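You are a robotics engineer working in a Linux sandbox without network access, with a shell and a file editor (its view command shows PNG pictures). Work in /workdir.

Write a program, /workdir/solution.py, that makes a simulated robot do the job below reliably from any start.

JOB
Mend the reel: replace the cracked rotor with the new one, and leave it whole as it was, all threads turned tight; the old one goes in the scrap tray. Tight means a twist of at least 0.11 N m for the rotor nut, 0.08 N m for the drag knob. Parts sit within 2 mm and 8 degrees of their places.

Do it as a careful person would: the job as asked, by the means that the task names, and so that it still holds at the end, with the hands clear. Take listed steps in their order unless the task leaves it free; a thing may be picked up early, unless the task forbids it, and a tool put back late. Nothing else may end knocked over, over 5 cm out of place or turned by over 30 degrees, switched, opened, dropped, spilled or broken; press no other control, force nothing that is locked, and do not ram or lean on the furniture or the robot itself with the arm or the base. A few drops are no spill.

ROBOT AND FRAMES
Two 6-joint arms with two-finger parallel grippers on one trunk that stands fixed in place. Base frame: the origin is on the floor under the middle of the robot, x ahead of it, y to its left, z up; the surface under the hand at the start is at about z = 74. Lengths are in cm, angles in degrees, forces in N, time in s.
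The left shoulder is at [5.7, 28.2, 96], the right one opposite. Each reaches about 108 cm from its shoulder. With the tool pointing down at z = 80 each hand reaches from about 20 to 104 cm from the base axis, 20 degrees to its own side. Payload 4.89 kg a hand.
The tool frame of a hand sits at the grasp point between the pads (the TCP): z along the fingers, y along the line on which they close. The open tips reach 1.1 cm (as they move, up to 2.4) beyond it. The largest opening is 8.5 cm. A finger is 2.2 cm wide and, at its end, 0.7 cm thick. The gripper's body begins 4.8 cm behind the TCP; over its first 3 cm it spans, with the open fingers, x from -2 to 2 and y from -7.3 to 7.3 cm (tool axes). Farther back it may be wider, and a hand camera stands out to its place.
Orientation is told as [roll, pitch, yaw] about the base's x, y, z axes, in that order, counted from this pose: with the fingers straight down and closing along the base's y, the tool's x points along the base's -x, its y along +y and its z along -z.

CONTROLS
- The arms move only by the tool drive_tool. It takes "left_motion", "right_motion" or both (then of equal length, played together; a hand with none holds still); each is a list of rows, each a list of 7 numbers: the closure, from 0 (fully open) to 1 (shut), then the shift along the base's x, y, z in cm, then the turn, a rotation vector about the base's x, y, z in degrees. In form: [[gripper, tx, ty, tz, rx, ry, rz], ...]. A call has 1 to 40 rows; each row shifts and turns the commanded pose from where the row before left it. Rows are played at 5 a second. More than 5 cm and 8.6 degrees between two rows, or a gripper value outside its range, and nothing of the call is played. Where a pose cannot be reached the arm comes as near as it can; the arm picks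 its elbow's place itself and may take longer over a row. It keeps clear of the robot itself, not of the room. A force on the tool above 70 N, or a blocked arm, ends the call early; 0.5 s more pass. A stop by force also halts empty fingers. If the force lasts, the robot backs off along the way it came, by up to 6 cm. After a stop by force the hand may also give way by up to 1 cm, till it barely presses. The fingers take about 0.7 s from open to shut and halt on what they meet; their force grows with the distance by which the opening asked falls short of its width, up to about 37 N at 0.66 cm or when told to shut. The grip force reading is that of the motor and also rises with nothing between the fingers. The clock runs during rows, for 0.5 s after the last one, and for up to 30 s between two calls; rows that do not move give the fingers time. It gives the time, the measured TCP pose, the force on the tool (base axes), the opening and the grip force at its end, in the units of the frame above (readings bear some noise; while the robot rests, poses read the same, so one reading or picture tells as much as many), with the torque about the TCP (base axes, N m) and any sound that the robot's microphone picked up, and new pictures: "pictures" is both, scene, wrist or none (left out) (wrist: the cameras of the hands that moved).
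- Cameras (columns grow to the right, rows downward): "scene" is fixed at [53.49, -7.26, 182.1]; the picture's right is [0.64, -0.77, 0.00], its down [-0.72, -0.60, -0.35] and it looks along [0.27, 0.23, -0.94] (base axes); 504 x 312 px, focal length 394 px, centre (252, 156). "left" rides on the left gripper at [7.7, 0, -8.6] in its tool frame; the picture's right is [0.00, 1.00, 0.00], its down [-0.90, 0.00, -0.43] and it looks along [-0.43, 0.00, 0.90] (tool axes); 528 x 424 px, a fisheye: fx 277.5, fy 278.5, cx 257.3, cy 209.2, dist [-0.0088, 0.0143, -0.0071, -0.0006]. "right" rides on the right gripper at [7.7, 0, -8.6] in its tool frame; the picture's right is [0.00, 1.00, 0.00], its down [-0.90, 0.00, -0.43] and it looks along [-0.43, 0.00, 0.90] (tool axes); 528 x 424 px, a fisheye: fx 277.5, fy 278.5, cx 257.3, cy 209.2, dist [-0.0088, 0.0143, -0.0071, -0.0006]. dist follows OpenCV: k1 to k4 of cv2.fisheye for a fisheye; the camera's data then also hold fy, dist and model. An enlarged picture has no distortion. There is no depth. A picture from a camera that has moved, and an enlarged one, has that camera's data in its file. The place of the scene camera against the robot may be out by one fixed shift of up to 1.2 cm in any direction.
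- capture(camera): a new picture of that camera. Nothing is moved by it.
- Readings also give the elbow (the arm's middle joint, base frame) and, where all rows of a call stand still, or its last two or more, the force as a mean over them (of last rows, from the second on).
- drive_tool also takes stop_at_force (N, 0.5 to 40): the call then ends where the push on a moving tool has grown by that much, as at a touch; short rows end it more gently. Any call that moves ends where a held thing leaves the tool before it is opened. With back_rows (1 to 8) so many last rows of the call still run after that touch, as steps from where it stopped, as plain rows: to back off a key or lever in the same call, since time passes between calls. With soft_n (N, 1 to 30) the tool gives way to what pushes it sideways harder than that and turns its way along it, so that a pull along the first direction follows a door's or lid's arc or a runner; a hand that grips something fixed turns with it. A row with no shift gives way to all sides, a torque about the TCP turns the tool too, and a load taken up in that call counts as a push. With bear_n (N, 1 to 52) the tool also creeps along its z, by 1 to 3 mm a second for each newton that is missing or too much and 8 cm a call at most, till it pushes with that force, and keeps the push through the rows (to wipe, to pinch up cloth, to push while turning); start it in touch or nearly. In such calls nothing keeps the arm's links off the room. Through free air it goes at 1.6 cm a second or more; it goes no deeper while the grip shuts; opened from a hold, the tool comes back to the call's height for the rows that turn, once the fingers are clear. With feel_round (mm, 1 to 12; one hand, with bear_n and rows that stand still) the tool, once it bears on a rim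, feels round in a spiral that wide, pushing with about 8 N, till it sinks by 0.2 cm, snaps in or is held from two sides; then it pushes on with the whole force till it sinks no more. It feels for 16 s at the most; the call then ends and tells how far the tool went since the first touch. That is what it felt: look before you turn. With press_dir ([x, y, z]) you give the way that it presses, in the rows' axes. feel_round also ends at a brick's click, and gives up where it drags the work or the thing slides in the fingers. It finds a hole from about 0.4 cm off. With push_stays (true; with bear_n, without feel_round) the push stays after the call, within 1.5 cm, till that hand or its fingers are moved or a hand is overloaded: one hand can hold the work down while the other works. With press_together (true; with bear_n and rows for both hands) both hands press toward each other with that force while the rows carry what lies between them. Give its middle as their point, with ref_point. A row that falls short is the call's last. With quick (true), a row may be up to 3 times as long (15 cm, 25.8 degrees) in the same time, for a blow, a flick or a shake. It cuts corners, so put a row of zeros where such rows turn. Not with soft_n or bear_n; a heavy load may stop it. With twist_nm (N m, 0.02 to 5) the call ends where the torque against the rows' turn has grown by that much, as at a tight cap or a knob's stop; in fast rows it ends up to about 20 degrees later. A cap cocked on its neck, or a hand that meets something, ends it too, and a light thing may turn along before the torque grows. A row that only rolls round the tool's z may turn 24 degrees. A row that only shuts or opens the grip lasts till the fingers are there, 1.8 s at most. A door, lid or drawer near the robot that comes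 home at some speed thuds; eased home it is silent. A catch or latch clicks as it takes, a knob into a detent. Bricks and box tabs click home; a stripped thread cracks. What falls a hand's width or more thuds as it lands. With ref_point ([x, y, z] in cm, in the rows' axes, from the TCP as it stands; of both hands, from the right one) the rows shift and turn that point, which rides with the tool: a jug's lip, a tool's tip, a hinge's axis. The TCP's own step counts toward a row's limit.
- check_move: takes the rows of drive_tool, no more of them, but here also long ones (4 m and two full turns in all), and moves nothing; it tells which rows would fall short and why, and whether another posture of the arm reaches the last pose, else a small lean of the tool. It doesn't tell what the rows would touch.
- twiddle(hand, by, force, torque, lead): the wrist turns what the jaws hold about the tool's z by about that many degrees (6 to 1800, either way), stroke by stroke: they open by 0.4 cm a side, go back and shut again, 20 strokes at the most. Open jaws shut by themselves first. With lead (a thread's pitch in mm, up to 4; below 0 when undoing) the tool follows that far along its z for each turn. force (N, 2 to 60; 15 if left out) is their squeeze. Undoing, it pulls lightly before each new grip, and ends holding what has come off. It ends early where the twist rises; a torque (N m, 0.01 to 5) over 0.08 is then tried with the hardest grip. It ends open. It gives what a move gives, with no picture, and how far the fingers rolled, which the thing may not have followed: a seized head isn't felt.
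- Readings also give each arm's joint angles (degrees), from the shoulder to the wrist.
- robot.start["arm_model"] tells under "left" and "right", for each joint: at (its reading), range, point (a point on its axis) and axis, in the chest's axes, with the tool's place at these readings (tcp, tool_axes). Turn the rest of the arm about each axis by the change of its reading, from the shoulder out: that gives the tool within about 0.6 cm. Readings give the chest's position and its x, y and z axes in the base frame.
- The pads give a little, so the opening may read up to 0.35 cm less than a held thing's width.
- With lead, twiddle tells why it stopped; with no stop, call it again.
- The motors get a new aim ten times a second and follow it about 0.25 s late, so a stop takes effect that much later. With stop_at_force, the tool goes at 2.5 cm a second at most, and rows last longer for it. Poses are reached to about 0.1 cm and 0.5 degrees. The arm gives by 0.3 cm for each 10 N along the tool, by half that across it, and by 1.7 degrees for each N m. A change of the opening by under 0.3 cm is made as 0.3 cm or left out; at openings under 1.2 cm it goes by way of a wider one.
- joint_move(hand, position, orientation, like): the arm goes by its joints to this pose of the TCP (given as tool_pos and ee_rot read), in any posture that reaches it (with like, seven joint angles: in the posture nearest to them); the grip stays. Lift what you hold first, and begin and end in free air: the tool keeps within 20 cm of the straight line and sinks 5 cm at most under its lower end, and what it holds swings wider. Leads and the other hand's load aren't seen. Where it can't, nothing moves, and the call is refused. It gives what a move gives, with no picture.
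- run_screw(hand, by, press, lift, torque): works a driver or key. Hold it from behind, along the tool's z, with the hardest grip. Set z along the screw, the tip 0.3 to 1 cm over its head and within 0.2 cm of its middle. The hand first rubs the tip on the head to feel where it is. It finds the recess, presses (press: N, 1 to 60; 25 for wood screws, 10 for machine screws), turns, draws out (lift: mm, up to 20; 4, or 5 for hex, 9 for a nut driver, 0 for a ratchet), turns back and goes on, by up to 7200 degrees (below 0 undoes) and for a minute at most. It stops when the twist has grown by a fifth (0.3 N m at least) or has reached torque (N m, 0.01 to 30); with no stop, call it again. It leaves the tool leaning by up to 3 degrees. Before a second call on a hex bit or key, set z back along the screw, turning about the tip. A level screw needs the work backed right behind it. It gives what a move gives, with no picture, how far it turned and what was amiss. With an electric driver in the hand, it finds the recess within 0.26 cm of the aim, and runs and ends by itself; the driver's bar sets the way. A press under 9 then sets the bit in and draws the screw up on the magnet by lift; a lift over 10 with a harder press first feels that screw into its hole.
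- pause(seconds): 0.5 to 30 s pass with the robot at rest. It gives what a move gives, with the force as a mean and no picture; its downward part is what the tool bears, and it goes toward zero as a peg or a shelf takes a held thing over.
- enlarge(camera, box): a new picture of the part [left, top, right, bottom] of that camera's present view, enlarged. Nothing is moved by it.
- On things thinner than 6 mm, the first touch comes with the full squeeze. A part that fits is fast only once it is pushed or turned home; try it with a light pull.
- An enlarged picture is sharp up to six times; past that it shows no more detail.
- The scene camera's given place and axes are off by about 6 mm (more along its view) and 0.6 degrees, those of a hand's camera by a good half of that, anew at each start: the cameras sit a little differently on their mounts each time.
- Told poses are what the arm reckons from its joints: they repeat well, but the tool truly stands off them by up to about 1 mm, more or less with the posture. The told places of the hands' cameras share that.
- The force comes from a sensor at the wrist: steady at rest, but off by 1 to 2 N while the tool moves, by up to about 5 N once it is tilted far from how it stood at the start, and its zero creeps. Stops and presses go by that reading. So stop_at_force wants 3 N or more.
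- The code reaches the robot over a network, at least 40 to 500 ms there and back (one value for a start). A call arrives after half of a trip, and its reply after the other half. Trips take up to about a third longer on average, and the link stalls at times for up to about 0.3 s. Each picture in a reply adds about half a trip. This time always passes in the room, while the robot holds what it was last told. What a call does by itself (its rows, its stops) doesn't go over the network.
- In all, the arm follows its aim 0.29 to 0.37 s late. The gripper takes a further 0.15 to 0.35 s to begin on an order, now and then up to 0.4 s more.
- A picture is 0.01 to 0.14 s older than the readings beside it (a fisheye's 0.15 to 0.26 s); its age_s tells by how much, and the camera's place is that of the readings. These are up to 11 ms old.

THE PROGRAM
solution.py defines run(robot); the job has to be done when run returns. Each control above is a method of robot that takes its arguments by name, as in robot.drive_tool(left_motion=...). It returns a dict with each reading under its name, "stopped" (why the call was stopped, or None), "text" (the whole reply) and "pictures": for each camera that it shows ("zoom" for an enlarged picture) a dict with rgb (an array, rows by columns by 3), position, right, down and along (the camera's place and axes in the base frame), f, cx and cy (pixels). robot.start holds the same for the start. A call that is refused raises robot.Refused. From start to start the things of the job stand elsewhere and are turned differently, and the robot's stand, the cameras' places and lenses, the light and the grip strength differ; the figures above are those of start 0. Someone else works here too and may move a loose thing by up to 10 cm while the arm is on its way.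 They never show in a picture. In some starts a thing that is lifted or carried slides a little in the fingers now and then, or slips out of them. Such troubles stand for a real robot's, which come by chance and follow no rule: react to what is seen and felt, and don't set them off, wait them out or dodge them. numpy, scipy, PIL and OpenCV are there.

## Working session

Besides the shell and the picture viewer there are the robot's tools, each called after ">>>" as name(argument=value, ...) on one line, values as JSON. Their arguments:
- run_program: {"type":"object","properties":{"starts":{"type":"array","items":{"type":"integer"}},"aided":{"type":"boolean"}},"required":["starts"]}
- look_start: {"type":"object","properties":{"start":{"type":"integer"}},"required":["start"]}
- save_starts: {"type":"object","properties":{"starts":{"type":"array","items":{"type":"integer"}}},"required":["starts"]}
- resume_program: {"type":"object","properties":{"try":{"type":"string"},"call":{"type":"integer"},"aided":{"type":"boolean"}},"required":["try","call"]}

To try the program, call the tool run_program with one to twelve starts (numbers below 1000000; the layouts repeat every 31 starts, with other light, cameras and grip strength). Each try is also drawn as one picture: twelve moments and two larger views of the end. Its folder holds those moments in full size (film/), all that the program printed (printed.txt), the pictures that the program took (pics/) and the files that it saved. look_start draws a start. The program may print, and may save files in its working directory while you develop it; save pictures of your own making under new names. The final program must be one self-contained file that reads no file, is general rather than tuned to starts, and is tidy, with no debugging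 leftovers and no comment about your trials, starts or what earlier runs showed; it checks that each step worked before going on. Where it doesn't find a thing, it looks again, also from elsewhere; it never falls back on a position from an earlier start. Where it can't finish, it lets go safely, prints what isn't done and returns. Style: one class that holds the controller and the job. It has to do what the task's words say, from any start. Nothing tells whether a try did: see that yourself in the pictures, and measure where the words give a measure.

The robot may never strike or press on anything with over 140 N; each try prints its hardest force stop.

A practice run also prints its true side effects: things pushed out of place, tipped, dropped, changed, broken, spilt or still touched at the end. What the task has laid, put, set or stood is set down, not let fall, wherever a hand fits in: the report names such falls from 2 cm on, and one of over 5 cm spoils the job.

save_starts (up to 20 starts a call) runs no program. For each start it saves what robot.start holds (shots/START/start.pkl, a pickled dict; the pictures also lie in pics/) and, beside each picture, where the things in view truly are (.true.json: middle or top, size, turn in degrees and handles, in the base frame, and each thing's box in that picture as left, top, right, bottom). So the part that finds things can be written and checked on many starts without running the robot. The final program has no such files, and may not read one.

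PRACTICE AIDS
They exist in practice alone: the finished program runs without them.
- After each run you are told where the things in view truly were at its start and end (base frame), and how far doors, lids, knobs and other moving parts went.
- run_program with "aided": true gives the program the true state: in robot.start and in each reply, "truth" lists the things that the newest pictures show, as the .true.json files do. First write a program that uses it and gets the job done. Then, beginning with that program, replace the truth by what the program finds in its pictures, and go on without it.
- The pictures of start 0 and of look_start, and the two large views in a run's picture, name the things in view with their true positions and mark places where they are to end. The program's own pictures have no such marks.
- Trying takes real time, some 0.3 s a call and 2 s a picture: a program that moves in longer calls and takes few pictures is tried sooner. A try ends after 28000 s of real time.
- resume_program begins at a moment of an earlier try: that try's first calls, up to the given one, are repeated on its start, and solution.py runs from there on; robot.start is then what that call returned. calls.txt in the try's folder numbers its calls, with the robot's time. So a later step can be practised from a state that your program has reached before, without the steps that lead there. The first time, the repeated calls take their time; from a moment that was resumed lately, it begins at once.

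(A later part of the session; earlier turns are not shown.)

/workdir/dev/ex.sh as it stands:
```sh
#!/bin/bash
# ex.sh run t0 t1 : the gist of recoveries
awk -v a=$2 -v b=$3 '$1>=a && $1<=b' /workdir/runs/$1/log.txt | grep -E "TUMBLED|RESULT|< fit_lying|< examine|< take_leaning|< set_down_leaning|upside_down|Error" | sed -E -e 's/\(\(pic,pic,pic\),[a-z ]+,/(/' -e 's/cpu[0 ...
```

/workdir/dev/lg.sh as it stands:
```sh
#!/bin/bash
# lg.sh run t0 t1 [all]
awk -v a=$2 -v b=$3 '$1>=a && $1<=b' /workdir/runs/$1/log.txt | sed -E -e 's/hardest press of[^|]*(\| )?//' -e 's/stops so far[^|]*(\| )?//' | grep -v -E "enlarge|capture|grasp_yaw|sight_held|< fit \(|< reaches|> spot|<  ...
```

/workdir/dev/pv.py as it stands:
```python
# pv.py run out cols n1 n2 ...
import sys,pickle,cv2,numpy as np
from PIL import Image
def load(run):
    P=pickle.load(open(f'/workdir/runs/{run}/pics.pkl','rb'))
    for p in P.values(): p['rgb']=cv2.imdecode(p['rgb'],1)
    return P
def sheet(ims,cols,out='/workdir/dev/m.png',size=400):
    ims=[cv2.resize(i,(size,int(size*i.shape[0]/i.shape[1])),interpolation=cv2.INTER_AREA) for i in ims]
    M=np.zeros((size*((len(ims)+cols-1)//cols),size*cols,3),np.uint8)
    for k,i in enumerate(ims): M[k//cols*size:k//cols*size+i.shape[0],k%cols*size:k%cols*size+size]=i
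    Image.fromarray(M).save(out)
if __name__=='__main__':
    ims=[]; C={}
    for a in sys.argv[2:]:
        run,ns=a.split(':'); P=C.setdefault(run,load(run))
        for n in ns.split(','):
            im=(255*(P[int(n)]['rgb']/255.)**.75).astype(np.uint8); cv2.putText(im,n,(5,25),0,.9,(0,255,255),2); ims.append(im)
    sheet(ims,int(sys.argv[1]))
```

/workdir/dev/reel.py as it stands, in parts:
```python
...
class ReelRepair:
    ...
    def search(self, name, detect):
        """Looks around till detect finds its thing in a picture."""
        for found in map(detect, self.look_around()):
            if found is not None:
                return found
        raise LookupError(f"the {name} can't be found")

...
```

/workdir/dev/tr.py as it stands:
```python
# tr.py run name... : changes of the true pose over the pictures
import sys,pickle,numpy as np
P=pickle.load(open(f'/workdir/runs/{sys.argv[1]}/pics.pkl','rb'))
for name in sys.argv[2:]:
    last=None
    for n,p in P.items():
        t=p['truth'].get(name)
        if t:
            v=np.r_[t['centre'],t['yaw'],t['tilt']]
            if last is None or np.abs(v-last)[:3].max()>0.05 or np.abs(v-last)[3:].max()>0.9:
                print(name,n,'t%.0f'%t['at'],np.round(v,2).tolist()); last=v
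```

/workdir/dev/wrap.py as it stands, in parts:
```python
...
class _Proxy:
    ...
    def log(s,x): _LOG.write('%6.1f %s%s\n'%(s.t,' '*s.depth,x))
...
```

```bash
cd /workdir; N=22 W=175 dev/lg.sh 019_start100 528 552 all; echo; N=16 W=175 dev/lg.sh 019_start98 590 608 all | grep -E "#|fit|bail"; grep -E "< fit " runs/019_start100/log.txt | awk '$1>535 && $1<552' | sed -E 's/ +/ /g' | cut -c1-200
```

```text
 528.7 #244 r n2 p[81.97,-4.95,99.35] e[-0.0,0.04,-0.06] r[0.0,0.0,-89.7] F[-0.6,0.8,-0.1] w4.2 g37.1 
 528.7 INJECT new rotor row 0/23
 534.5 #245 r n23 sf5 p[81.97,-4.93,88.55] e[-0.0,0.06,0.24] r[0.0,0.0,-89.7] F[-1.0,0.6,1.3] w5.39 g0.1 stop 23  FORCE
 534.5 < slide_on -> False 
 534.5 < mount -> False 
 534.5 > recover (new rotor) 
 535.5 #246 r n1 p[81.98,-4.93,88.55] e[0.01,0.0,0.0] r[0.0,0.0,-89.7] F[-0.5,0.5,0.8] w5.39 g0.1 
 537.0 #247 r n3 p[81.92,-4.98,97.93] e[-0.05,-0.05,-0.05] r[0.0,0.0,-89.7] F[-0.3,0.8,-0.1] w5.39 g0.1 
 537.0 > find_on_shaft (new rotor) 
 540.4 #248 r n13 p[81.99,-5.07,97.92] e[-0.01,-0.06,-0.06] r[0.0,0.1,-0.3] F[-0.3,0.4,0.4] w8.47 g0.0 
 540.4 < find_on_shaft -> True 
 540.4 < recover -> None 
 540.4 > take (new rotor) 
 543.4 #251 r n4 p[81.97,-5.06,92.85] e[-0.03,-0.05,-0.03] r[-0.1,0.2,-20.2] F[-0.4,0.8,0.5] w5.39 g0.1 
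 544.6 #252 r n2 p[81.99,-5.07,92.56] e[-0.01,-0.06,-0.02] r[-0.1,0.2,-20.1] F[-0.5,0.3,0.6] w5.39 g0.0 
 546.2 #253 r n8 sf4.0 p[81.97,-5.05,91.37] e[-0.03,-0.04,2.59] r[-0.1,0.2,-20.1] F[-1.2,0.8,1.8] w5.39 g0.5 stop 5  FORCE
 547.2 #254 r n1 p[81.98,-5.06,91.37] e[0.01,-0.01,0.0] r[-0.1,0.2,-20.1] F[-0.5,0.8,0.7] w5.39 g0.1 
 547.2 < take -> False {offset=[-0.03,0.03,5.63],width=4.20,hang=5.60,force=0.60,turn=-90.00,twist=0.00}
 547.2 > recover (new rotor) 
 548.2 #255 r n1 p[81.98,-5.06,91.37] e[0.01,-0.01,0.0] r[-0.1,0.2,-20.1] F[-0.5,0.8,0.6] w5.39 g0.1 
 549.5 #256 r n2 p[82.0,-5.03,97.94] e[0.03,0.02,-0.04] r[-0.1,0.2,-20.1] F[-0.4,0.6,0.0] w5.39 g0.1 
 549.5 > find_on_shaft (new rotor) 

 590.4 #270 r n23 sf5 p[82.05,-4.97,88.6] e[-0.02,-0.02,0.24] r[0.2,-0.3,-91.5] F[-0.8,0.5,1.6] w5.4 g0.0 stop 23  FORCE
 591.5 #271 r n1 p[82.06,-4.97,88.6] e[0.01,0.0,0.0] r[0.2,-0.3,-91.5] F[-0.4,0.7,1.0] w5.4 g0.0 
 593.0 #272 r n3 p[82.06,-4.99,97.96] e[0.01,-0.02,-0.07] r[0.2,-0.3,-91.5] F[-0.6,0.8,0.4] w5.4 g0.1 
 596.8 #273 r n14 p[82.06,-5.05,98.0] e[0.04,0.04,-0.03] r[0.0,-0.1,0.0] F[-0.5,1.0,0.4] w8.48 g0.1 
 600.0 #276 r n4 p[82.05,-5.04,92.88] e[0.03,0.05,-0.05] r[0.0,-0.1,-0.1] F[-0.2,0.7,1.1] w5.4 g0.1 
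 601.3 #277 r n2 p[82.06,-5.16,92.7] e[0.04,-0.07,0.07] r[0.0,-0.1,-0.1] F[-0.9,0.3,1.3] w5.4 g0.1 
 603.0 #278 r n8 sf4.0 p[82.06,-5.21,91.41] e[0.04,-0.12,2.58] r[-0.1,-0.1,-0.1] F[-1.4,0.9,1.7] w5.4 g0.1 stop 5  FORCE
 604.2 #279 r n1 p[81.99,-5.12,91.41] e[-0.07,0.09,0.0] r[0.0,-0.1,-0.1] F[-0.6,0.5,0.9] w5.4 g0.3 
 540.4 < fit (pic,new rotor,[82.0, -5.01, 83.18],0.20) -> ([82.01, -5.04, 83.18],0.63) TRUE rotor [82.0, -5.1] z83.2 hd180.0 tilt0 cpu0.1
 551.1 < fit (pic,new rotor,[82.0, -5.01, 83.18],0.20) -> ([82.0, -5.03, 83.18],0.64) TRUE rotor [82.0, -5.1] z83.2 hd180.0 tilt0 cpu0.1
```

```bash
cd /workdir; for s in 107 108 112; do echo == $s; grep -E "INJECT|held thing left" runs/019_start$s/log.txt | sed -E 's/ +/ /g; s/ e\[.*stopped in/ stop/' | cut -c1-90;  done; echo; N=40 W=170 dev/ex.sh 019_start107 100 700
```

```text
== 107
 151.9 INJECT spool row 4/12
 511.4 #210 l n10 {'stop_at_force': 10} p[92.8, 25.23, 81.82] stop row 5 (left hand): the 
== 108
 157.9 INJECT spool row 4/16
 201.8 INJECT spool spacer row 3/12
 829.8 INJECT click wheel row 2/12
== 112
 117.7 INJECT drag knob row 0/16
 269.1 INJECT click wheel row 0/16
 512.6 INJECT new rotor row 0/23

 216.3 < fit_lying ([81.25,16.0]) -> ([81.42,16.03,74.56],tilt11,0.07) 
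 216.3 < examine -> None T [-83.8,57.9,2.8] tilt90 yaw-176.0
 240.8 < fit_lying ([78.75,-3.0]) -> ([81.05,-6.56,76.7],tilt86,0.21) 
 240.8 < examine -> None T [-83.8,57.9,2.8] tilt90 yaw-176.0
 260.8 < fit_lying ([79.75,-8.0]) -> ([84.51,-7.18,76.68],tilt81,0.15) 
 260.8 < examine -> None T [-83.8,57.9,2.8] tilt90 yaw-176.0
 285.4 < fit_lying ([91.75,23.25]) -> ([96.82,24.69,76.77],tilt87,0.27) 
 285.4 < examine -> ([96.82,24.69,76.77],[-170.71,86.58,-31.99]) T [-83.8,57.9,2.8] tilt90 yaw-176.0
 317.5 < take_leaning -> False {cost=1.05,pose=[95.37,24.46,78.13,0.0,-23.58,9.29],width=5.30,axis=[-0.89,0.0,0.45],across=[-0.16,0.99,0.0],middle=[-1.98,0.0,-0.42],pitch
 327.9 < fit_lying ([91.75,23.25]) -> ([96.96,24.53,76.7],tilt85,0.26) 
 327.9 < examine -> ([96.96,24.53,76.7],[-170.85,84.53,-13.53]) T [-83.8,57.9,2.8] tilt90 yaw-176.0
 362.7 < take_leaning -> False {cost=1.07,pose=[92.38,24.66,78.62,-33.45,-25.44,28.14],width=4.70,axis=[-0.81,0.0,0.59],across=[-0.18,0.85,-0.5],middle=[0.23,-0.0,-2.29],
 373.6 < fit_lying ([91.75,23.25]) -> ([97.17,24.52,76.7],tilt87,0.27) 
 373.6 < examine -> ([97.17,24.52,76.7],[-170.87,86.75,17.54]) T [-83.8,57.9,2.8] tilt90 yaw-176.0
 407.6 < take_leaning -> False {cost=1.41,pose=[93.24,23.08,78.32,30.73,-12.31,0.03],width=4.70,axis=[-0.95,0.0,0.31],across=[-0.11,0.86,0.5],middle=[0.52,0.0,-1.85],pitc
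 418.2 < fit_lying ([92.0,23.5]) -> ([97.71,24.81,76.71],tilt88,0.27) 
 418.2 < examine -> ([97.71,24.81,76.71],[-171.74,88.41,0.57]) T [-83.8,57.9,2.8] tilt90 yaw-176.0
 454.0 < take_leaning -> False {cost=3.26,pose=[96.06,25.35,78.09,-38.35,-36.33,34.29],width=5.30,axis=[-0.71,-0.0,0.71],across=[-0.14,0.86,-0.5],middle=[-2.17,-0.0,-0.01
 465.2 < fit_lying ([92.5,23.75]) -> ([95.04,24.25,80.34],tilt179,0.17) 
 465.2 < upside_down ([95.07,24.2,74.06]) -> True 
 465.2 < examine -> ([95.07,24.2,80.31],[81.53,180.0,0.0]) T [-83.8,57.9,2.8] tilt90 yaw-176.0
 517.8 < take_leaning -> False {cost=5.90,pose=[94.25,24.55,80.61,0.0,-54.0,-23.47],width=5.30,axis=[-0.81,0.0,-0.59],across=[0.4,0.92,0.0],middle=[-2.25,-0.0,-2.74],pitc
 529.9 < fit_lying ([92.25,21.0]) -> ([94.73,21.07,80.57],tilt173,0.15) 
 529.9 < examine -> None T [-83.8,57.9,2.8] tilt90 yaw-176.0
 553.8 < fit_lying ([92.25,20.75]) -> ([98.05,22.09,76.7],tilt87,0.29) 
 553.8 < examine -> ([98.05,22.09,76.7],[-168.15,87.48,-11.4]) T [-83.8,57.9,2.8] tilt90 yaw-176.0
 587.8 < take_leaning -> False {cost=3.83,pose=[94.01,21.25,78.48,0.0,-15.48,11.85],width=4.70,axis=[-0.95,-0.0,0.31],across=[-0.21,0.98,0.0],middle=[0.52,-0.0,-1.85],pit
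 598.5 < fit_lying ([92.25,20.75]) -> ([98.04,22.14,77.19],tilt93,0.30) 
 598.5 < examine -> ([98.04,22.14,77.19],[-167.37,93.37,15.57]) T [-83.8,57.9,2.8] tilt90 yaw-176.0
 636.5 < take_leaning -> False {cost=5.44,pose=[94.22,20.19,78.78,31.83,-18.85,3.24],width=4.70,axis=[-0.95,-0.0,0.31],across=[-0.22,0.84,0.5],middle=[0.22,-0.0,-2.3],pit
 647.3 < fit_lying ([92.5,21.0]) -> ([98.42,22.39,77.41],tilt96,0.28) 
 647.3 < examine -> ([98.42,22.39,77.41],[-168.35,95.54,44.53]) T [-83.8,57.9,2.8] tilt90 yaw-176.0
 684.0 < take_leaning -> False {cost=6.06,pose=[97.26,22.92,78.61,-32.21,-20.99,21.18],width=5.30,axis=[-0.95,0.0,0.31],across=[-0.13,0.86,-0.5],middle=[-2.57,0.0,-0.74],
```

```bash
cd /workdir; N=40 W=170 dev/ex.sh 019_start108 900 1320
```

```text
 921.8 < take_leaning -> True {cost=1.43,pose=[64.81,-2.87,76.79,0.0,26.28,-76.63],width=2.30,axis=[0.89,0.0,0.45],across=[0.97,0.23,0.0],middle=[-0.3,-0.0,-1.93],pitch=-
 940.8 < set_down_leaning -> True 
 953.7 < fit_lying ([60.5,-4.75]) -> ([60.63,-4.51,74.05],tilt0,0.48) 
 953.7 < upside_down ([60.63,-4.52,74.04]) -> True 
 953.7 < examine -> ([60.63,-4.52,74.99],[87.67,180.0,0.0]) T [60.5,-4.6,74.4] tilt180 yaw-104.0
 985.5 < take_leaning -> True {cost=6.44,pose=[61.31,-3.44,76.55,0.0,54.0,57.67],width=2.30,axis=[0.81,0.0,-0.59],across=[-0.84,0.53,0.0],middle=[0.9,-0.0,-2.23],pitch=-3
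1003.1 < set_down_leaning -> True 
1015.9 < fit_lying ([61.0,-4.25]) -> ([60.25,-4.77,75.22],tilt90,0.29) 
1015.9 < examine -> None T [60.4,-4.4,75.2] tilt90 yaw-30.0
1048.5 < fit_lying ([73.4,-18.02]) -> ([73.58,-16.9,75.18],tilt83,0.24) 
1048.5 < examine -> None T [60.4,-4.4,75.2] tilt90 yaw-30.0
1084.6 < fit_lying ([72.25,-16.0]) -> ([71.21,-15.9,75.22],tilt92,0.23) 
1084.6 < examine -> None T [60.4,-4.4,75.2] tilt90 yaw-30.0
1107.9 < fit_lying ([67.48,-11.41]) -> ([67.96,-11.47,75.31],tilt90,0.46) 
1107.9 < examine -> None T [60.4,-4.4,75.2] tilt90 yaw-30.0
1140.3 < fit_lying ([86.38,11.44]) -> ([87.5,9.21,75.4],tilt104,0.18) 
1140.3 < examine -> None T [60.4,-4.4,75.2] tilt90 yaw-30.0
1161.3 < fit_lying ([55.25,-47.25]) -> ([56.72,-47.95,75.18],tilt84,-0.32) 
1161.3 < examine -> None T [60.4,-4.4,75.2] tilt90 yaw-30.0
1177.9 < fit_lying ([53.75,-53.25]) -> ([54.03,-53.62,75.17],tilt82,-0.25) 
1177.9 < examine -> None T [60.4,-4.4,75.2] tilt90 yaw-30.0
1213.0 < fit_lying ([79.02,1.18]) -> ([79.18,1.23,74.24],tilt9,0.23) 
1213.0 < examine -> None T [60.4,-4.4,75.2] tilt90 yaw-30.0
1245.3 < fit_lying ([62.0,5.0]) -> ([62.51,4.74,75.18],tilt83,0.40) 
1245.3 < examine -> None T [60.4,-4.4,75.2] tilt90 yaw-30.0
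1268.0 < fit_lying ([73.0,-16.25]) -> ([73.79,-16.83,75.17],tilt79,0.21) 
1268.0 < examine -> None T [60.4,-4.4,75.2] tilt90 yaw-30.0
1284.2 < fit_lying ([73.25,-14.75]) -> ([72.8,-14.75,75.41],tilt98,0.17) 
1284.2 < examine -> None T [60.4,-4.4,75.2] tilt90 yaw-30.0
1306.1 < fit_lying ([62.25,17.5]) -> ([62.58,16.9,75.2],tilt80,0.28) 
1306.1 < examine -> None T [60.4,-4.4,75.2] tilt90 yaw-30.0
```

```bash
cd /workdir; cat > dev/st.py <<'E'
# statistics of examine: score, contrast, whether it was the part
import re,sys,glob,numpy as np,collections
T=collections.defaultdict(list)
for run in sorted(sum([glob.glob('/workdir/runs/%s_*'%a) for a in sys.argv[1:]],[])):
    so=[]
    for l in open(run+'/log.txt'):
        m=re.search(r'< fit_lying \(\(pic,pic,pic\),([a-z ]+),.*-> \((\[.*?\]),tilt(\d+),([-\d.]+)\)',l)
        if m: name,foot,tilt,s=m[1],np.array(eval(m[2])),int(m[3]),float(m[4]); so=[]
        m=re.search(r'< stands_out .*-> ([-\d.]+)',l)
        if m: so.append(float(m[1]))
        m=re.search(r'< examine +-> (\S+).*?(TRUE (\[.*?\]) tilt(\d+) yaw\S+ at([\d.]+))?$',l.strip())
        if m:
            c=np.array(eval(m[3])) if m[3] else np.zeros(3); true=np.linalg.norm((c-foot)[:2])<(4.5 if name[-5:] in('spool','rotor') else 1.8)
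            if not true and m[5] and abs(float(m[5])-float(l.split()[0]))>20 and m[1]!='None' and s>.31: true=True
            T[name,true].append((s,np.median(so) if so else np.nan,tilt,m[1]!='None'))
for k in sorted(T):
    v=sorted(T[k],reverse=not k[1]); print(k,len(v),' '.join('%.2f/%.2f/%d%s'%(*x[:3],'' if x[3]==k[1] else '!') for x in v[:9]))
E
python3 dev/st.py 017 018 019; grep -E "stands_out" runs/019_start108/log.txt | awk '$1>950 && $1<1020 {print $1,$(NF-1)}' | tr '\n' ' '; grep -E "pic[0-9]+" runs/019_start108/log.txt | awk '($1>1003 && $1<1016) {printf "%s:%s:%s ", $1,$3,$NF}';  grep -E "pic[0-9]+" runs/019_start107/log.txt | awk '($1>275 && $1<286) {printf "%s:%s:%s ", $1,$3,$NF}'
```

```text
('click wheel', np.False_) 38 0.46/-0.01/90 0.44/nan/78 0.40/0.26/83 0.39/nan/82 0.33/nan/89 0.32/nan/92 0.29/nan/102 0.28/nan/79 0.28/-0.03/80
('click wheel', np.True_) 24 0.25/nan/91 0.29/0.45/90! 0.30/nan/0 0.31/nan/89 0.33/nan/90 0.38/nan/89 0.38/0.84/4 0.39/nan/90 0.41/nan/0
('cracked rotor', np.False_) 3 0.45/nan/89 0.25/nan/89 -0.08/nan/92
('cracked rotor', np.True_) 10 0.08/nan/176! 0.31/nan/70 0.41/nan/0 0.41/nan/70 0.45/nan/0 0.45/nan/67 0.46/nan/1 0.46/nan/1 0.47/nan/1
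('drag knob', np.False_) 2 0.05/nan/117 -0.22/nan/93
('drag knob', np.True_) 53 0.28/nan/102 0.28/0.61/93 0.33/nan/103 0.36/nan/0 0.36/nan/1 0.36/nan/98 0.36/nan/143 0.36/nan/176 0.37/nan/1
('new rotor', np.False_) 10 0.23/nan/88 0.17/nan/55 0.09/nan/109 0.08/nan/102 0.08/nan/100 0.06/nan/17 0.06/nan/13 0.03/nan/94 0.02/nan/68
('new rotor', np.True_) 42 0.25/nan/76 0.31/nan/1 0.34/nan/97 0.35/nan/1 0.35/nan/1 0.35/nan/1 0.36/nan/1 0.36/nan/1 0.36/nan/2
('rotor nut', np.True_) 10 0.46/0.75/0 0.53/nan/3 0.53/0.80/0 0.56/nan/89 0.61/0.82/0 0.62/nan/0 0.70/nan/5 0.71/nan/4 0.72/nan/0
('spool', np.False_) 31 0.30/0.57/93! 0.29/0.62/87! 0.28/0.60/96! 0.27/nan/74 0.27/0.63/88! 0.27/0.58/87! 0.27/0.56/87! 0.26/0.55/85! 0.21/0.34/86
('spool', np.True_) 58 0.30/nan/89 0.31/nan/179 0.33/nan/92 0.35/nan/179 0.35/nan/180 0.36/nan/88 0.36/nan/179 0.37/nan/89 0.39/nan/91
('spool spacer', np.False_) 53 0.56/nan/79 0.38/nan/92 0.38/nan/81 0.38/nan/80 0.37/nan/103 0.35/nan/104 0.35/nan/82 0.34/nan/80 0.33/nan/94
('spool spacer', np.True_) 30 0.31/nan/93 0.41/nan/101! 0.52/nan/0 0.57/nan/3! 0.65/0.83/91 0.66/0.82/91 0.67/0.92/90 0.69/nan/94 0.70/nan/96
953.7 0.79 953.7 0.79 953.7 0.83 1015.9 0.45 1015.9 0.35 1015.9 0.53 1005.9:capture:pic107 1008.8:enlarge:pic108 1011.9:enlarge:pic109 1015.9:enlarge:pic110 276.3:capture:pic55 278.9:enlarge:pic56 281.7:enlarge:pic57 285.4:enlarge:pic58 
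```

```bash
cd /workdir; python3 dev/pv.py 3 019_start108:108,109,110 019_start107:55,56,58
```

```text
(no output)
```

View /workdir/dev/m.png

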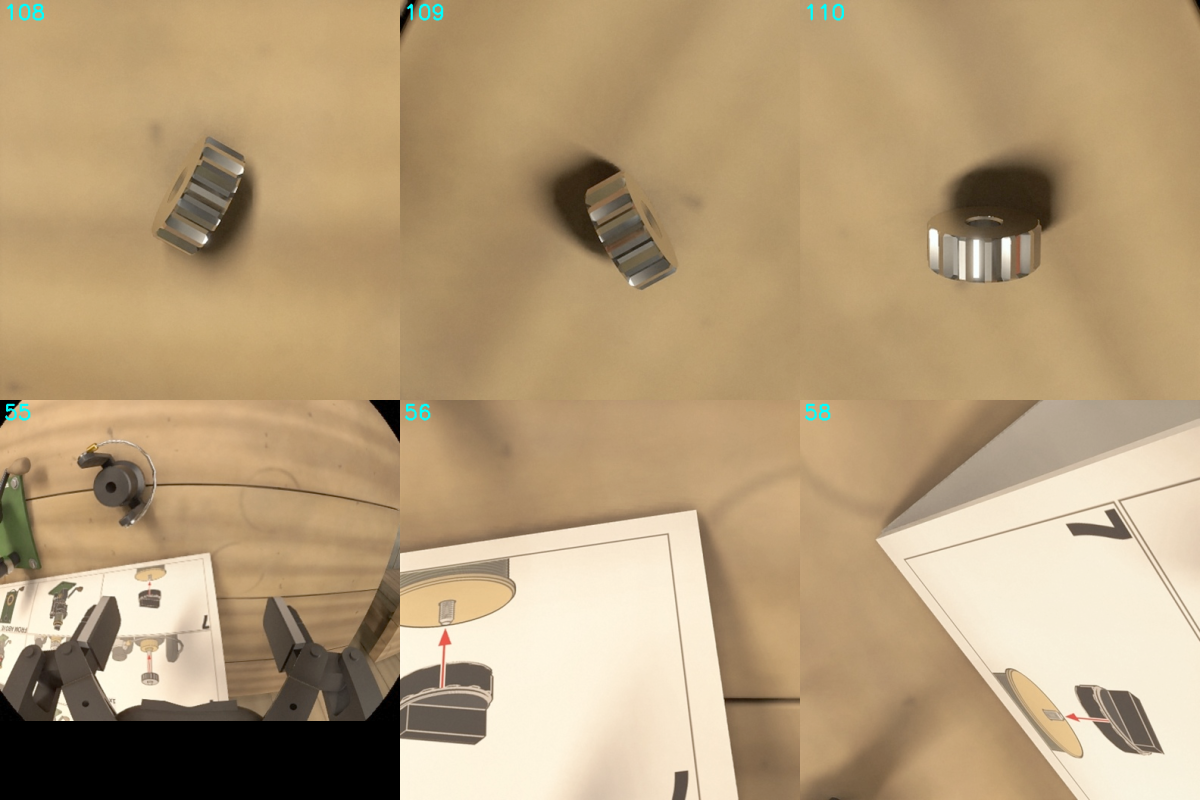

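```bash
cd /workdir; python3 dev/tr.py 019_start112 rotor; awk '/> transfer \(new rotor/{f=1} f' runs/019_start112/log.txt | grep -E "< (take|mount|recover|seated|screw_on|bail_heading) |INJECT|> transfer" | sed -E 's/ +/ /g; s/\{.*//; s/ -> /=/; s/< //; s/TRUE.*//' | cut -c1-70 | tr '\n' ';' | cut -c1-1500; echo; grep -h -A4 "< fit_lying" runs/019_start10[0678]/log.txt | grep -E "fit_lying|stands_out|examine" | sed -E 's/.*fit_lying \(\(pic,pic,pic\),([a-z ]+),(\[[^]]*\]).*tilt([0-9]+),([-0-9.]+).*/\n\1 \2 s\4/; s/.*stands_out.*-> ([-0-9.]+).*/\1/; s/.*examine +-> (.).*/\1/' | tr '\n' ' ' | sed -E 's/  +/\n/g' | grep -E "wheel|rotor" | head -30
```

```text
rotor 1 t4 [84.0, 19.2, 77.1, -98.0, 0.0]
rotor 61 t504 [83.9, 19.2, 77.1, -98.0, 0.0]
rotor 63 t510 [80.7, 4.9, 97.2, -89.0, 0.0]
rotor 64 t523 [80.7, 5.0, 86.3, -89.0, 0.0]
rotor 67 t539 [80.7, 5.0, 97.3, -90.0, 0.0]
rotor 68 t552 [71.8, 26.3, 77.1, -171.0, 0.0]
rotor 74 t570 [80.7, 4.9, 97.1, -90.0, 0.0]
rotor 75 t584 [80.8, 4.9, 86.3, -90.0, 0.0]
rotor 82 t699 [80.8, 4.5, 86.3, -70.0, 0.0]
 480.1 > transfer (new rotor,g) ; 487.7 bail_heading ([85.36, 18.94, 74.0])=170.50 ; 504.2 bail_heading ([85.21, 18.99, 74.0],170.50,14)=172.00 ; 505.8 take=True ; 512.6 INJECT new rotor row 0/23; 517.9 mount=False ; 523.4 recover=None ; 532.0 bail_heading ([81.97, 4.88, 83.24],172.00,14)=181.00 ; 537.2 take=True ; 539.2 mount=False ; 550.4 recover=None ; 552.1 bail_heading ([72.06, 25.0, 74.04])=98.50 ; 563.0 bail_heading ([72.07, 24.98, 74.04],98.50,14)=99.50 ; 564.8 take=True ; 584.0 bail_heading ([81.97, 4.88, 83.24])=181.00 ; 584.0 seated=True ; 584.0 mount=True ; 584.0 > transfer (rotor nut,g) ; 599.0 take=True ; 694.4 screw_on=True ; 699.1 seated=True ; 699.1 mount=True ; 699.1 > transfer (click wheel,g) ; 713.7 take=True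 ; 731.7 seated=True ; 731.7 mount=True ; 731.7 > transfer (spool spacer,g) ; 746.3 take=True ; 760.3 seated=True ; 760.3 mount=True ; 760.3 > transfer (spool,g) ; 774.5 take=True ; 788.4 seated=True ; 788.4 mount=True ; 788.4 > transfer (drag knob,g) ; 803.3 take=True ; 891.2 screw_on=True ; 895.5 seated=True ; 895.5 mount=True ;

new rotor [61.5, -5.25] s-0.10 0.18 0.18 0.04 N
new rotor [55.75, 17.25] s0.41 0.44 0.42 0.20 (
rotor nut [65.75, 25.25] s0.61 0.82 0.82 0.76
rotor nut [69.25, 16.75] s0.53 0.81 0.80 0.80
click wheel [86.0, -20.5] s0.25 0.41 0.46 0.31 N
click wheel [86.65, 24.24] s-0.30 0.00 0.00 0.00 N
click wheel [87.59, 18.64] s0.20 -0.05 -0.04 -0.05 N
click wheel [61.25, 22.25] s0.38 0.85 0.84 0.84
click wheel [73.44, -17.96] s0.25 -0.26 0.06 -0.28 N
click wheel [64.5, -1.75] s0.41 0.76 0.51 0.63 (
click wheel [60.5, -4.75] s0.48 0.79 0.79 0.83
click wheel [61.0, -4.25] s0.29 0.45 0.35 0.53 N
click wheel [73.4, -18.02] s0.24 -0.25 0.06 -0.27 N
click wheel [72.25, -16.0] s0.23 0.33 0.38 0.29 N
click wheel [67.48, -11.41] s0.46 0.17 -0.01 -0.01 N
click wheel [86.38, 11.44] s0.18 0.07 -0.01 -0.30 N
click wheel [55.25, -47.25] s-0.32 0.00 0.00 0.00 N
click wheel [53.75, -53.25] s-0.25 0.00 0.00 0.00 N
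click wheel [79.02, 1.18] s0.23 0.48 0.50 0.39 N
click wheel [62.0, 5.0] s0.40 0.36 0.26 0.23 N
click wheel [73.0, -16.25] s0.21 -0.21 0.04 -0.27 N
click wheel [73.25, -14.75] s0.17 -0.01 0.13 0.17 N
click wheel [62.25, 17.5] s0.28 -0.03 -0.26 0.03 N 
```

```bash
cd /workdir; N=8 W=170 dev/lg.sh 019_start112 536 540 all; awk '$1>599 && $1<700 && /#/' runs/019_start112/log.txt | grep -v -E "enlarge|capture" | sed -E 's/ +/ /g; s/ e\[[^]]*\]//; s/hardest press.*//; s/stopped in row/stop/; s/\(left hand\).*//; s/#[0-9]+ l //; s/\{.twist_nm.: /t/; s/, /,/g' | cut -c1-110 | head -42
```

```text
 537.2 #254 l n22 sf10 p[81.96,4.86,99.82] e[-0.01,-0.02,-0.02] r[0.2,0.4,81.7] F[0.2,0.3,-0.9] w4.13 g34.8 
 537.2 < take -> True {offset=[-0.05,-0.03,5.67],width=4.20,hang=5.60,force=0.30,turn=99.30}
 537.2 > mount (new rotor) 
 538.3 #255 l n2 p[81.95,4.85,99.9] e[-0.02,-0.03,0.06] r[0.2,0.4,81.2] F[0.7,1.0,-1.7] w4.13 g35.0 
 539.2 #256 l n1 p[81.95,4.85,99.91] e[-0.02,-0.03,0.07] r[0.2,0.4,81.2] F[0.8,0.9,-1.9] w4.13 g34.5 
 539.2 > has_slid (new rotor) 
 539.2 < has_slid -> True 
 539.2 < mount -> False 
 600.0 n2 p[50.9,13.2,84.63] r[-0.2,0.0,-0.2] F[0.3,0.3,-0.8] Mz0.0 w2.48 g34.9 
 604.4 n18 p[82.0,4.88,98.0] r[-0.1,-0.1,124.6] F[-0.3,0.5,-0.6] Mz0.01 w2.48 g34.5 
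 605.5 n2 p[82.0,4.88,97.98] r[-0.1,-0.1,148.2] F[-0.4,0.5,-0.8] Mz0.0 w2.48 g34.8 
 606.7 n1 p[82.02,4.88,96.67] r[-0.1,0.0,148.1] F[-0.2,0.3,-0.3] Mz0.02 w2.48 g35.0 
 607.8 n2 p[81.84,4.93,96.43] r[-0.1,0.0,148.1] F[-0.1,1.1,-0.5] Mz0.03 w2.48 g35.5 
 611.4 n14 {'stop_at_force': 5} p[81.9,4.97,90.46] r[-0.1,0.0,148.1] F[0.5,0.9,0.1] Mz0.0 w2.43 g34.5 stop 14 
 612.3 n1 p[81.9,4.97,90.46] r[-0.1,0.0,148.1] F[2.9,1.6,1.6] Mz0.0 w2.43 g34.9 
 615.8 n14 t0.15} p[81.89,4.9,90.37] r[0.1,-0.1,178.4] F[0.1,1.2,2.3] Mz0.04 w2.43 g35.3 
 621.5 n17 p[81.98,4.91,90.26] r[0.0,-0.2,148.0] F[2.2,2.9,0.1] Mz0.02 w2.43 g34.6 
 625.0 n14 t0.15} p[81.99,4.9,90.16] r[-0.1,0.0,178.0] F[1.0,4.3,-0.5] Mz0.03 w2.43 g34.5 
 630.5 n17 p[81.99,4.89,90.23] r[-0.1,-0.1,148.1] F[1.5,2.8,-0.4] Mz0.02 w2.43 g34.7 
 634.0 n14 t0.15} p[81.97,4.89,90.15] r[-0.2,0.0,178.3] F[-0.1,4.3,0.8] Mz0.04 w2.43 g34.4 
 639.5 n17 p[82.01,4.88,90.04] r[-0.1,-0.1,148.1] F[2.1,3.5,-0.5] Mz0.02 w2.4 g34.6 
 643.1 n14 t0.15} p[82.0,4.89,89.96] r[-0.1,0.0,177.6] F[4.3,2.7,2.3] Mz0.03 w2.4 g35.4 
 648.9 n17 p[81.97,4.89,89.98] r[-0.1,-0.1,148.5] F[2.1,3.5,-0.2] Mz0.01 w2.43 g34.7 
 652.4 n14 t0.15} p[81.97,4.91,89.89] r[-0.1,0.1,178.1] F[0.9,4.4,2.2] Mz0.04 w2.43 g34.5 
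 657.9 n17 p[82.0,4.89,89.88] r[0.0,-0.1,147.9] F[2.2,3.2,-0.8] Mz0.02 w2.43 g35.0 
 661.2 n13 t0.15} p[82.0,4.93,89.78] r[-0.1,0.1,-145.7] F[0.9,4.1,1.3] Mz0.02 w2.43 g34.6 
 663.5 n8 t0.08} p[82.0,4.91,89.76] r[-0.2,0.2,177.9] F[3.1,2.3,1.7] Mz0.03 w2.43 g34.5 
 669.0 n17 p[81.97,4.92,89.76] r[0.1,-0.1,148.3] F[1.5,2.8,0.0] Mz0.0 w2.43 g34.7 
 679.9 n40 t0.08} p[81.98,4.91,89.74] r[0.4,0.1,-14.8] F[0.1,0.9,0.8] Mz-0.06 w2.4 g34.7 stop 34 
 680.8 n1 p[81.98,4.91,89.74] r[0.4,0.1,-16.1] F[0.4,0.4,-0.7] Mz0.09 w2.4 g34.5 
 681.7 n1 p[81.98,4.91,89.74] r[0.4,0.1,-17.5] F[-0.1,0.9,-0.3] Mz0.11 w2.4 g34.9 
 682.6 n1 p[81.98,4.91,89.74] r[0.4,0.1,-19.0] F[0.7,0.6,-0.1] Mz0.11 w2.4 g34.9 
 683.5 n1 p[81.98,4.91,89.74] r[0.4,0.1,-20.9] F[0.5,0.3,-0.7] Mz0.14 w2.4 g35.2 
 684.5 n1 p[81.98,4.91,89.74] r[0.4,0.0,-22.3] F[0.2,-0.2,-1.0] Mz0.15 w2.4 g34.9 
 685.4 n1 p[81.97,4.91,89.74] r[0.4,0.0,-24.0] F[0.2,0.1,-0.6] Mz0.16 w2.4 g34.6 
 686.3 n1 p[81.97,4.91,89.73] r[0.4,0.0,-25.6] F[-0.2,0.4,-0.3] Mz0.16 w2.4 g34.9 
 687.2 n1 p[81.97,4.91,89.73] r[0.4,0.0,-26.9] F[0.5,0.7,0.4] Mz0.18 w2.4 g34.5 
 688.1 n1 p[81.97,4.91,89.73] r[0.4,-0.1,-28.7] F[0.0,0.5,0.3] Mz0.19 w2.4 g34.6 
 689.0 n1 p[81.97,4.91,89.73] r[0.4,-0.1,-30.3] F[-0.3,0.8,-0.5] Mz0.2 w2.4 g34.6 
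 689.9 n1 p[81.97,4.91,89.73] r[0.4,-0.1,-31.8] F[0.2,0.5,-0.4] Mz0.17 w2.4 g34.7 
 690.8 n1 p[81.97,4.91,89.73] r[0.4,-0.1,-33.5] F[0.2,0.0,-0.7] Mz0.2 w2.4 g35.1 
 691.7 n1 p[81.97,4.91,89.73] r[0.4,-0.2,-35.1] F[0.2,0.4,-0.4] Mz0.21 w2.4 g34.7 
 692.6 n1 p[81.97,4.92,89.73] r[0.4,-0.2,-36.4] F[-0.2,0.7,-0.4] Mz0.2 w2.4 g35.0 
 693.5 n1 p[81.97,4.92,89.73] r[0.3,-0.2,-38.0] F[0.0,0.0,-0.7] Mz0.28 w2.4 g34.8 
 694.4 n1 p[81.97,4.92,89.73] r[0.3,-0.2,-39.4] F[0.2,0.3,-1.0] Mz0.34 w2.43 g34.7 
 695.5 n1 p[81.97,4.91,89.73] r[0.3,-0.2,-39.9] F[0.2,0.5,-0.9] Mz0.01 w3.43 g0.0 
 696.9 n3 p[81.96,4.88,98.06] r[0.3,-0.2,-39.9] F[0.0,0.7,-1.1] Mz0.0 w3.43 g0.0 
 699.1 n7 p[81.95,4.88,98.01] r[0.0,-0.1,0.1] F[0.6,0.5,-0.6] Mz0.01 w8.53 g0.0 
```

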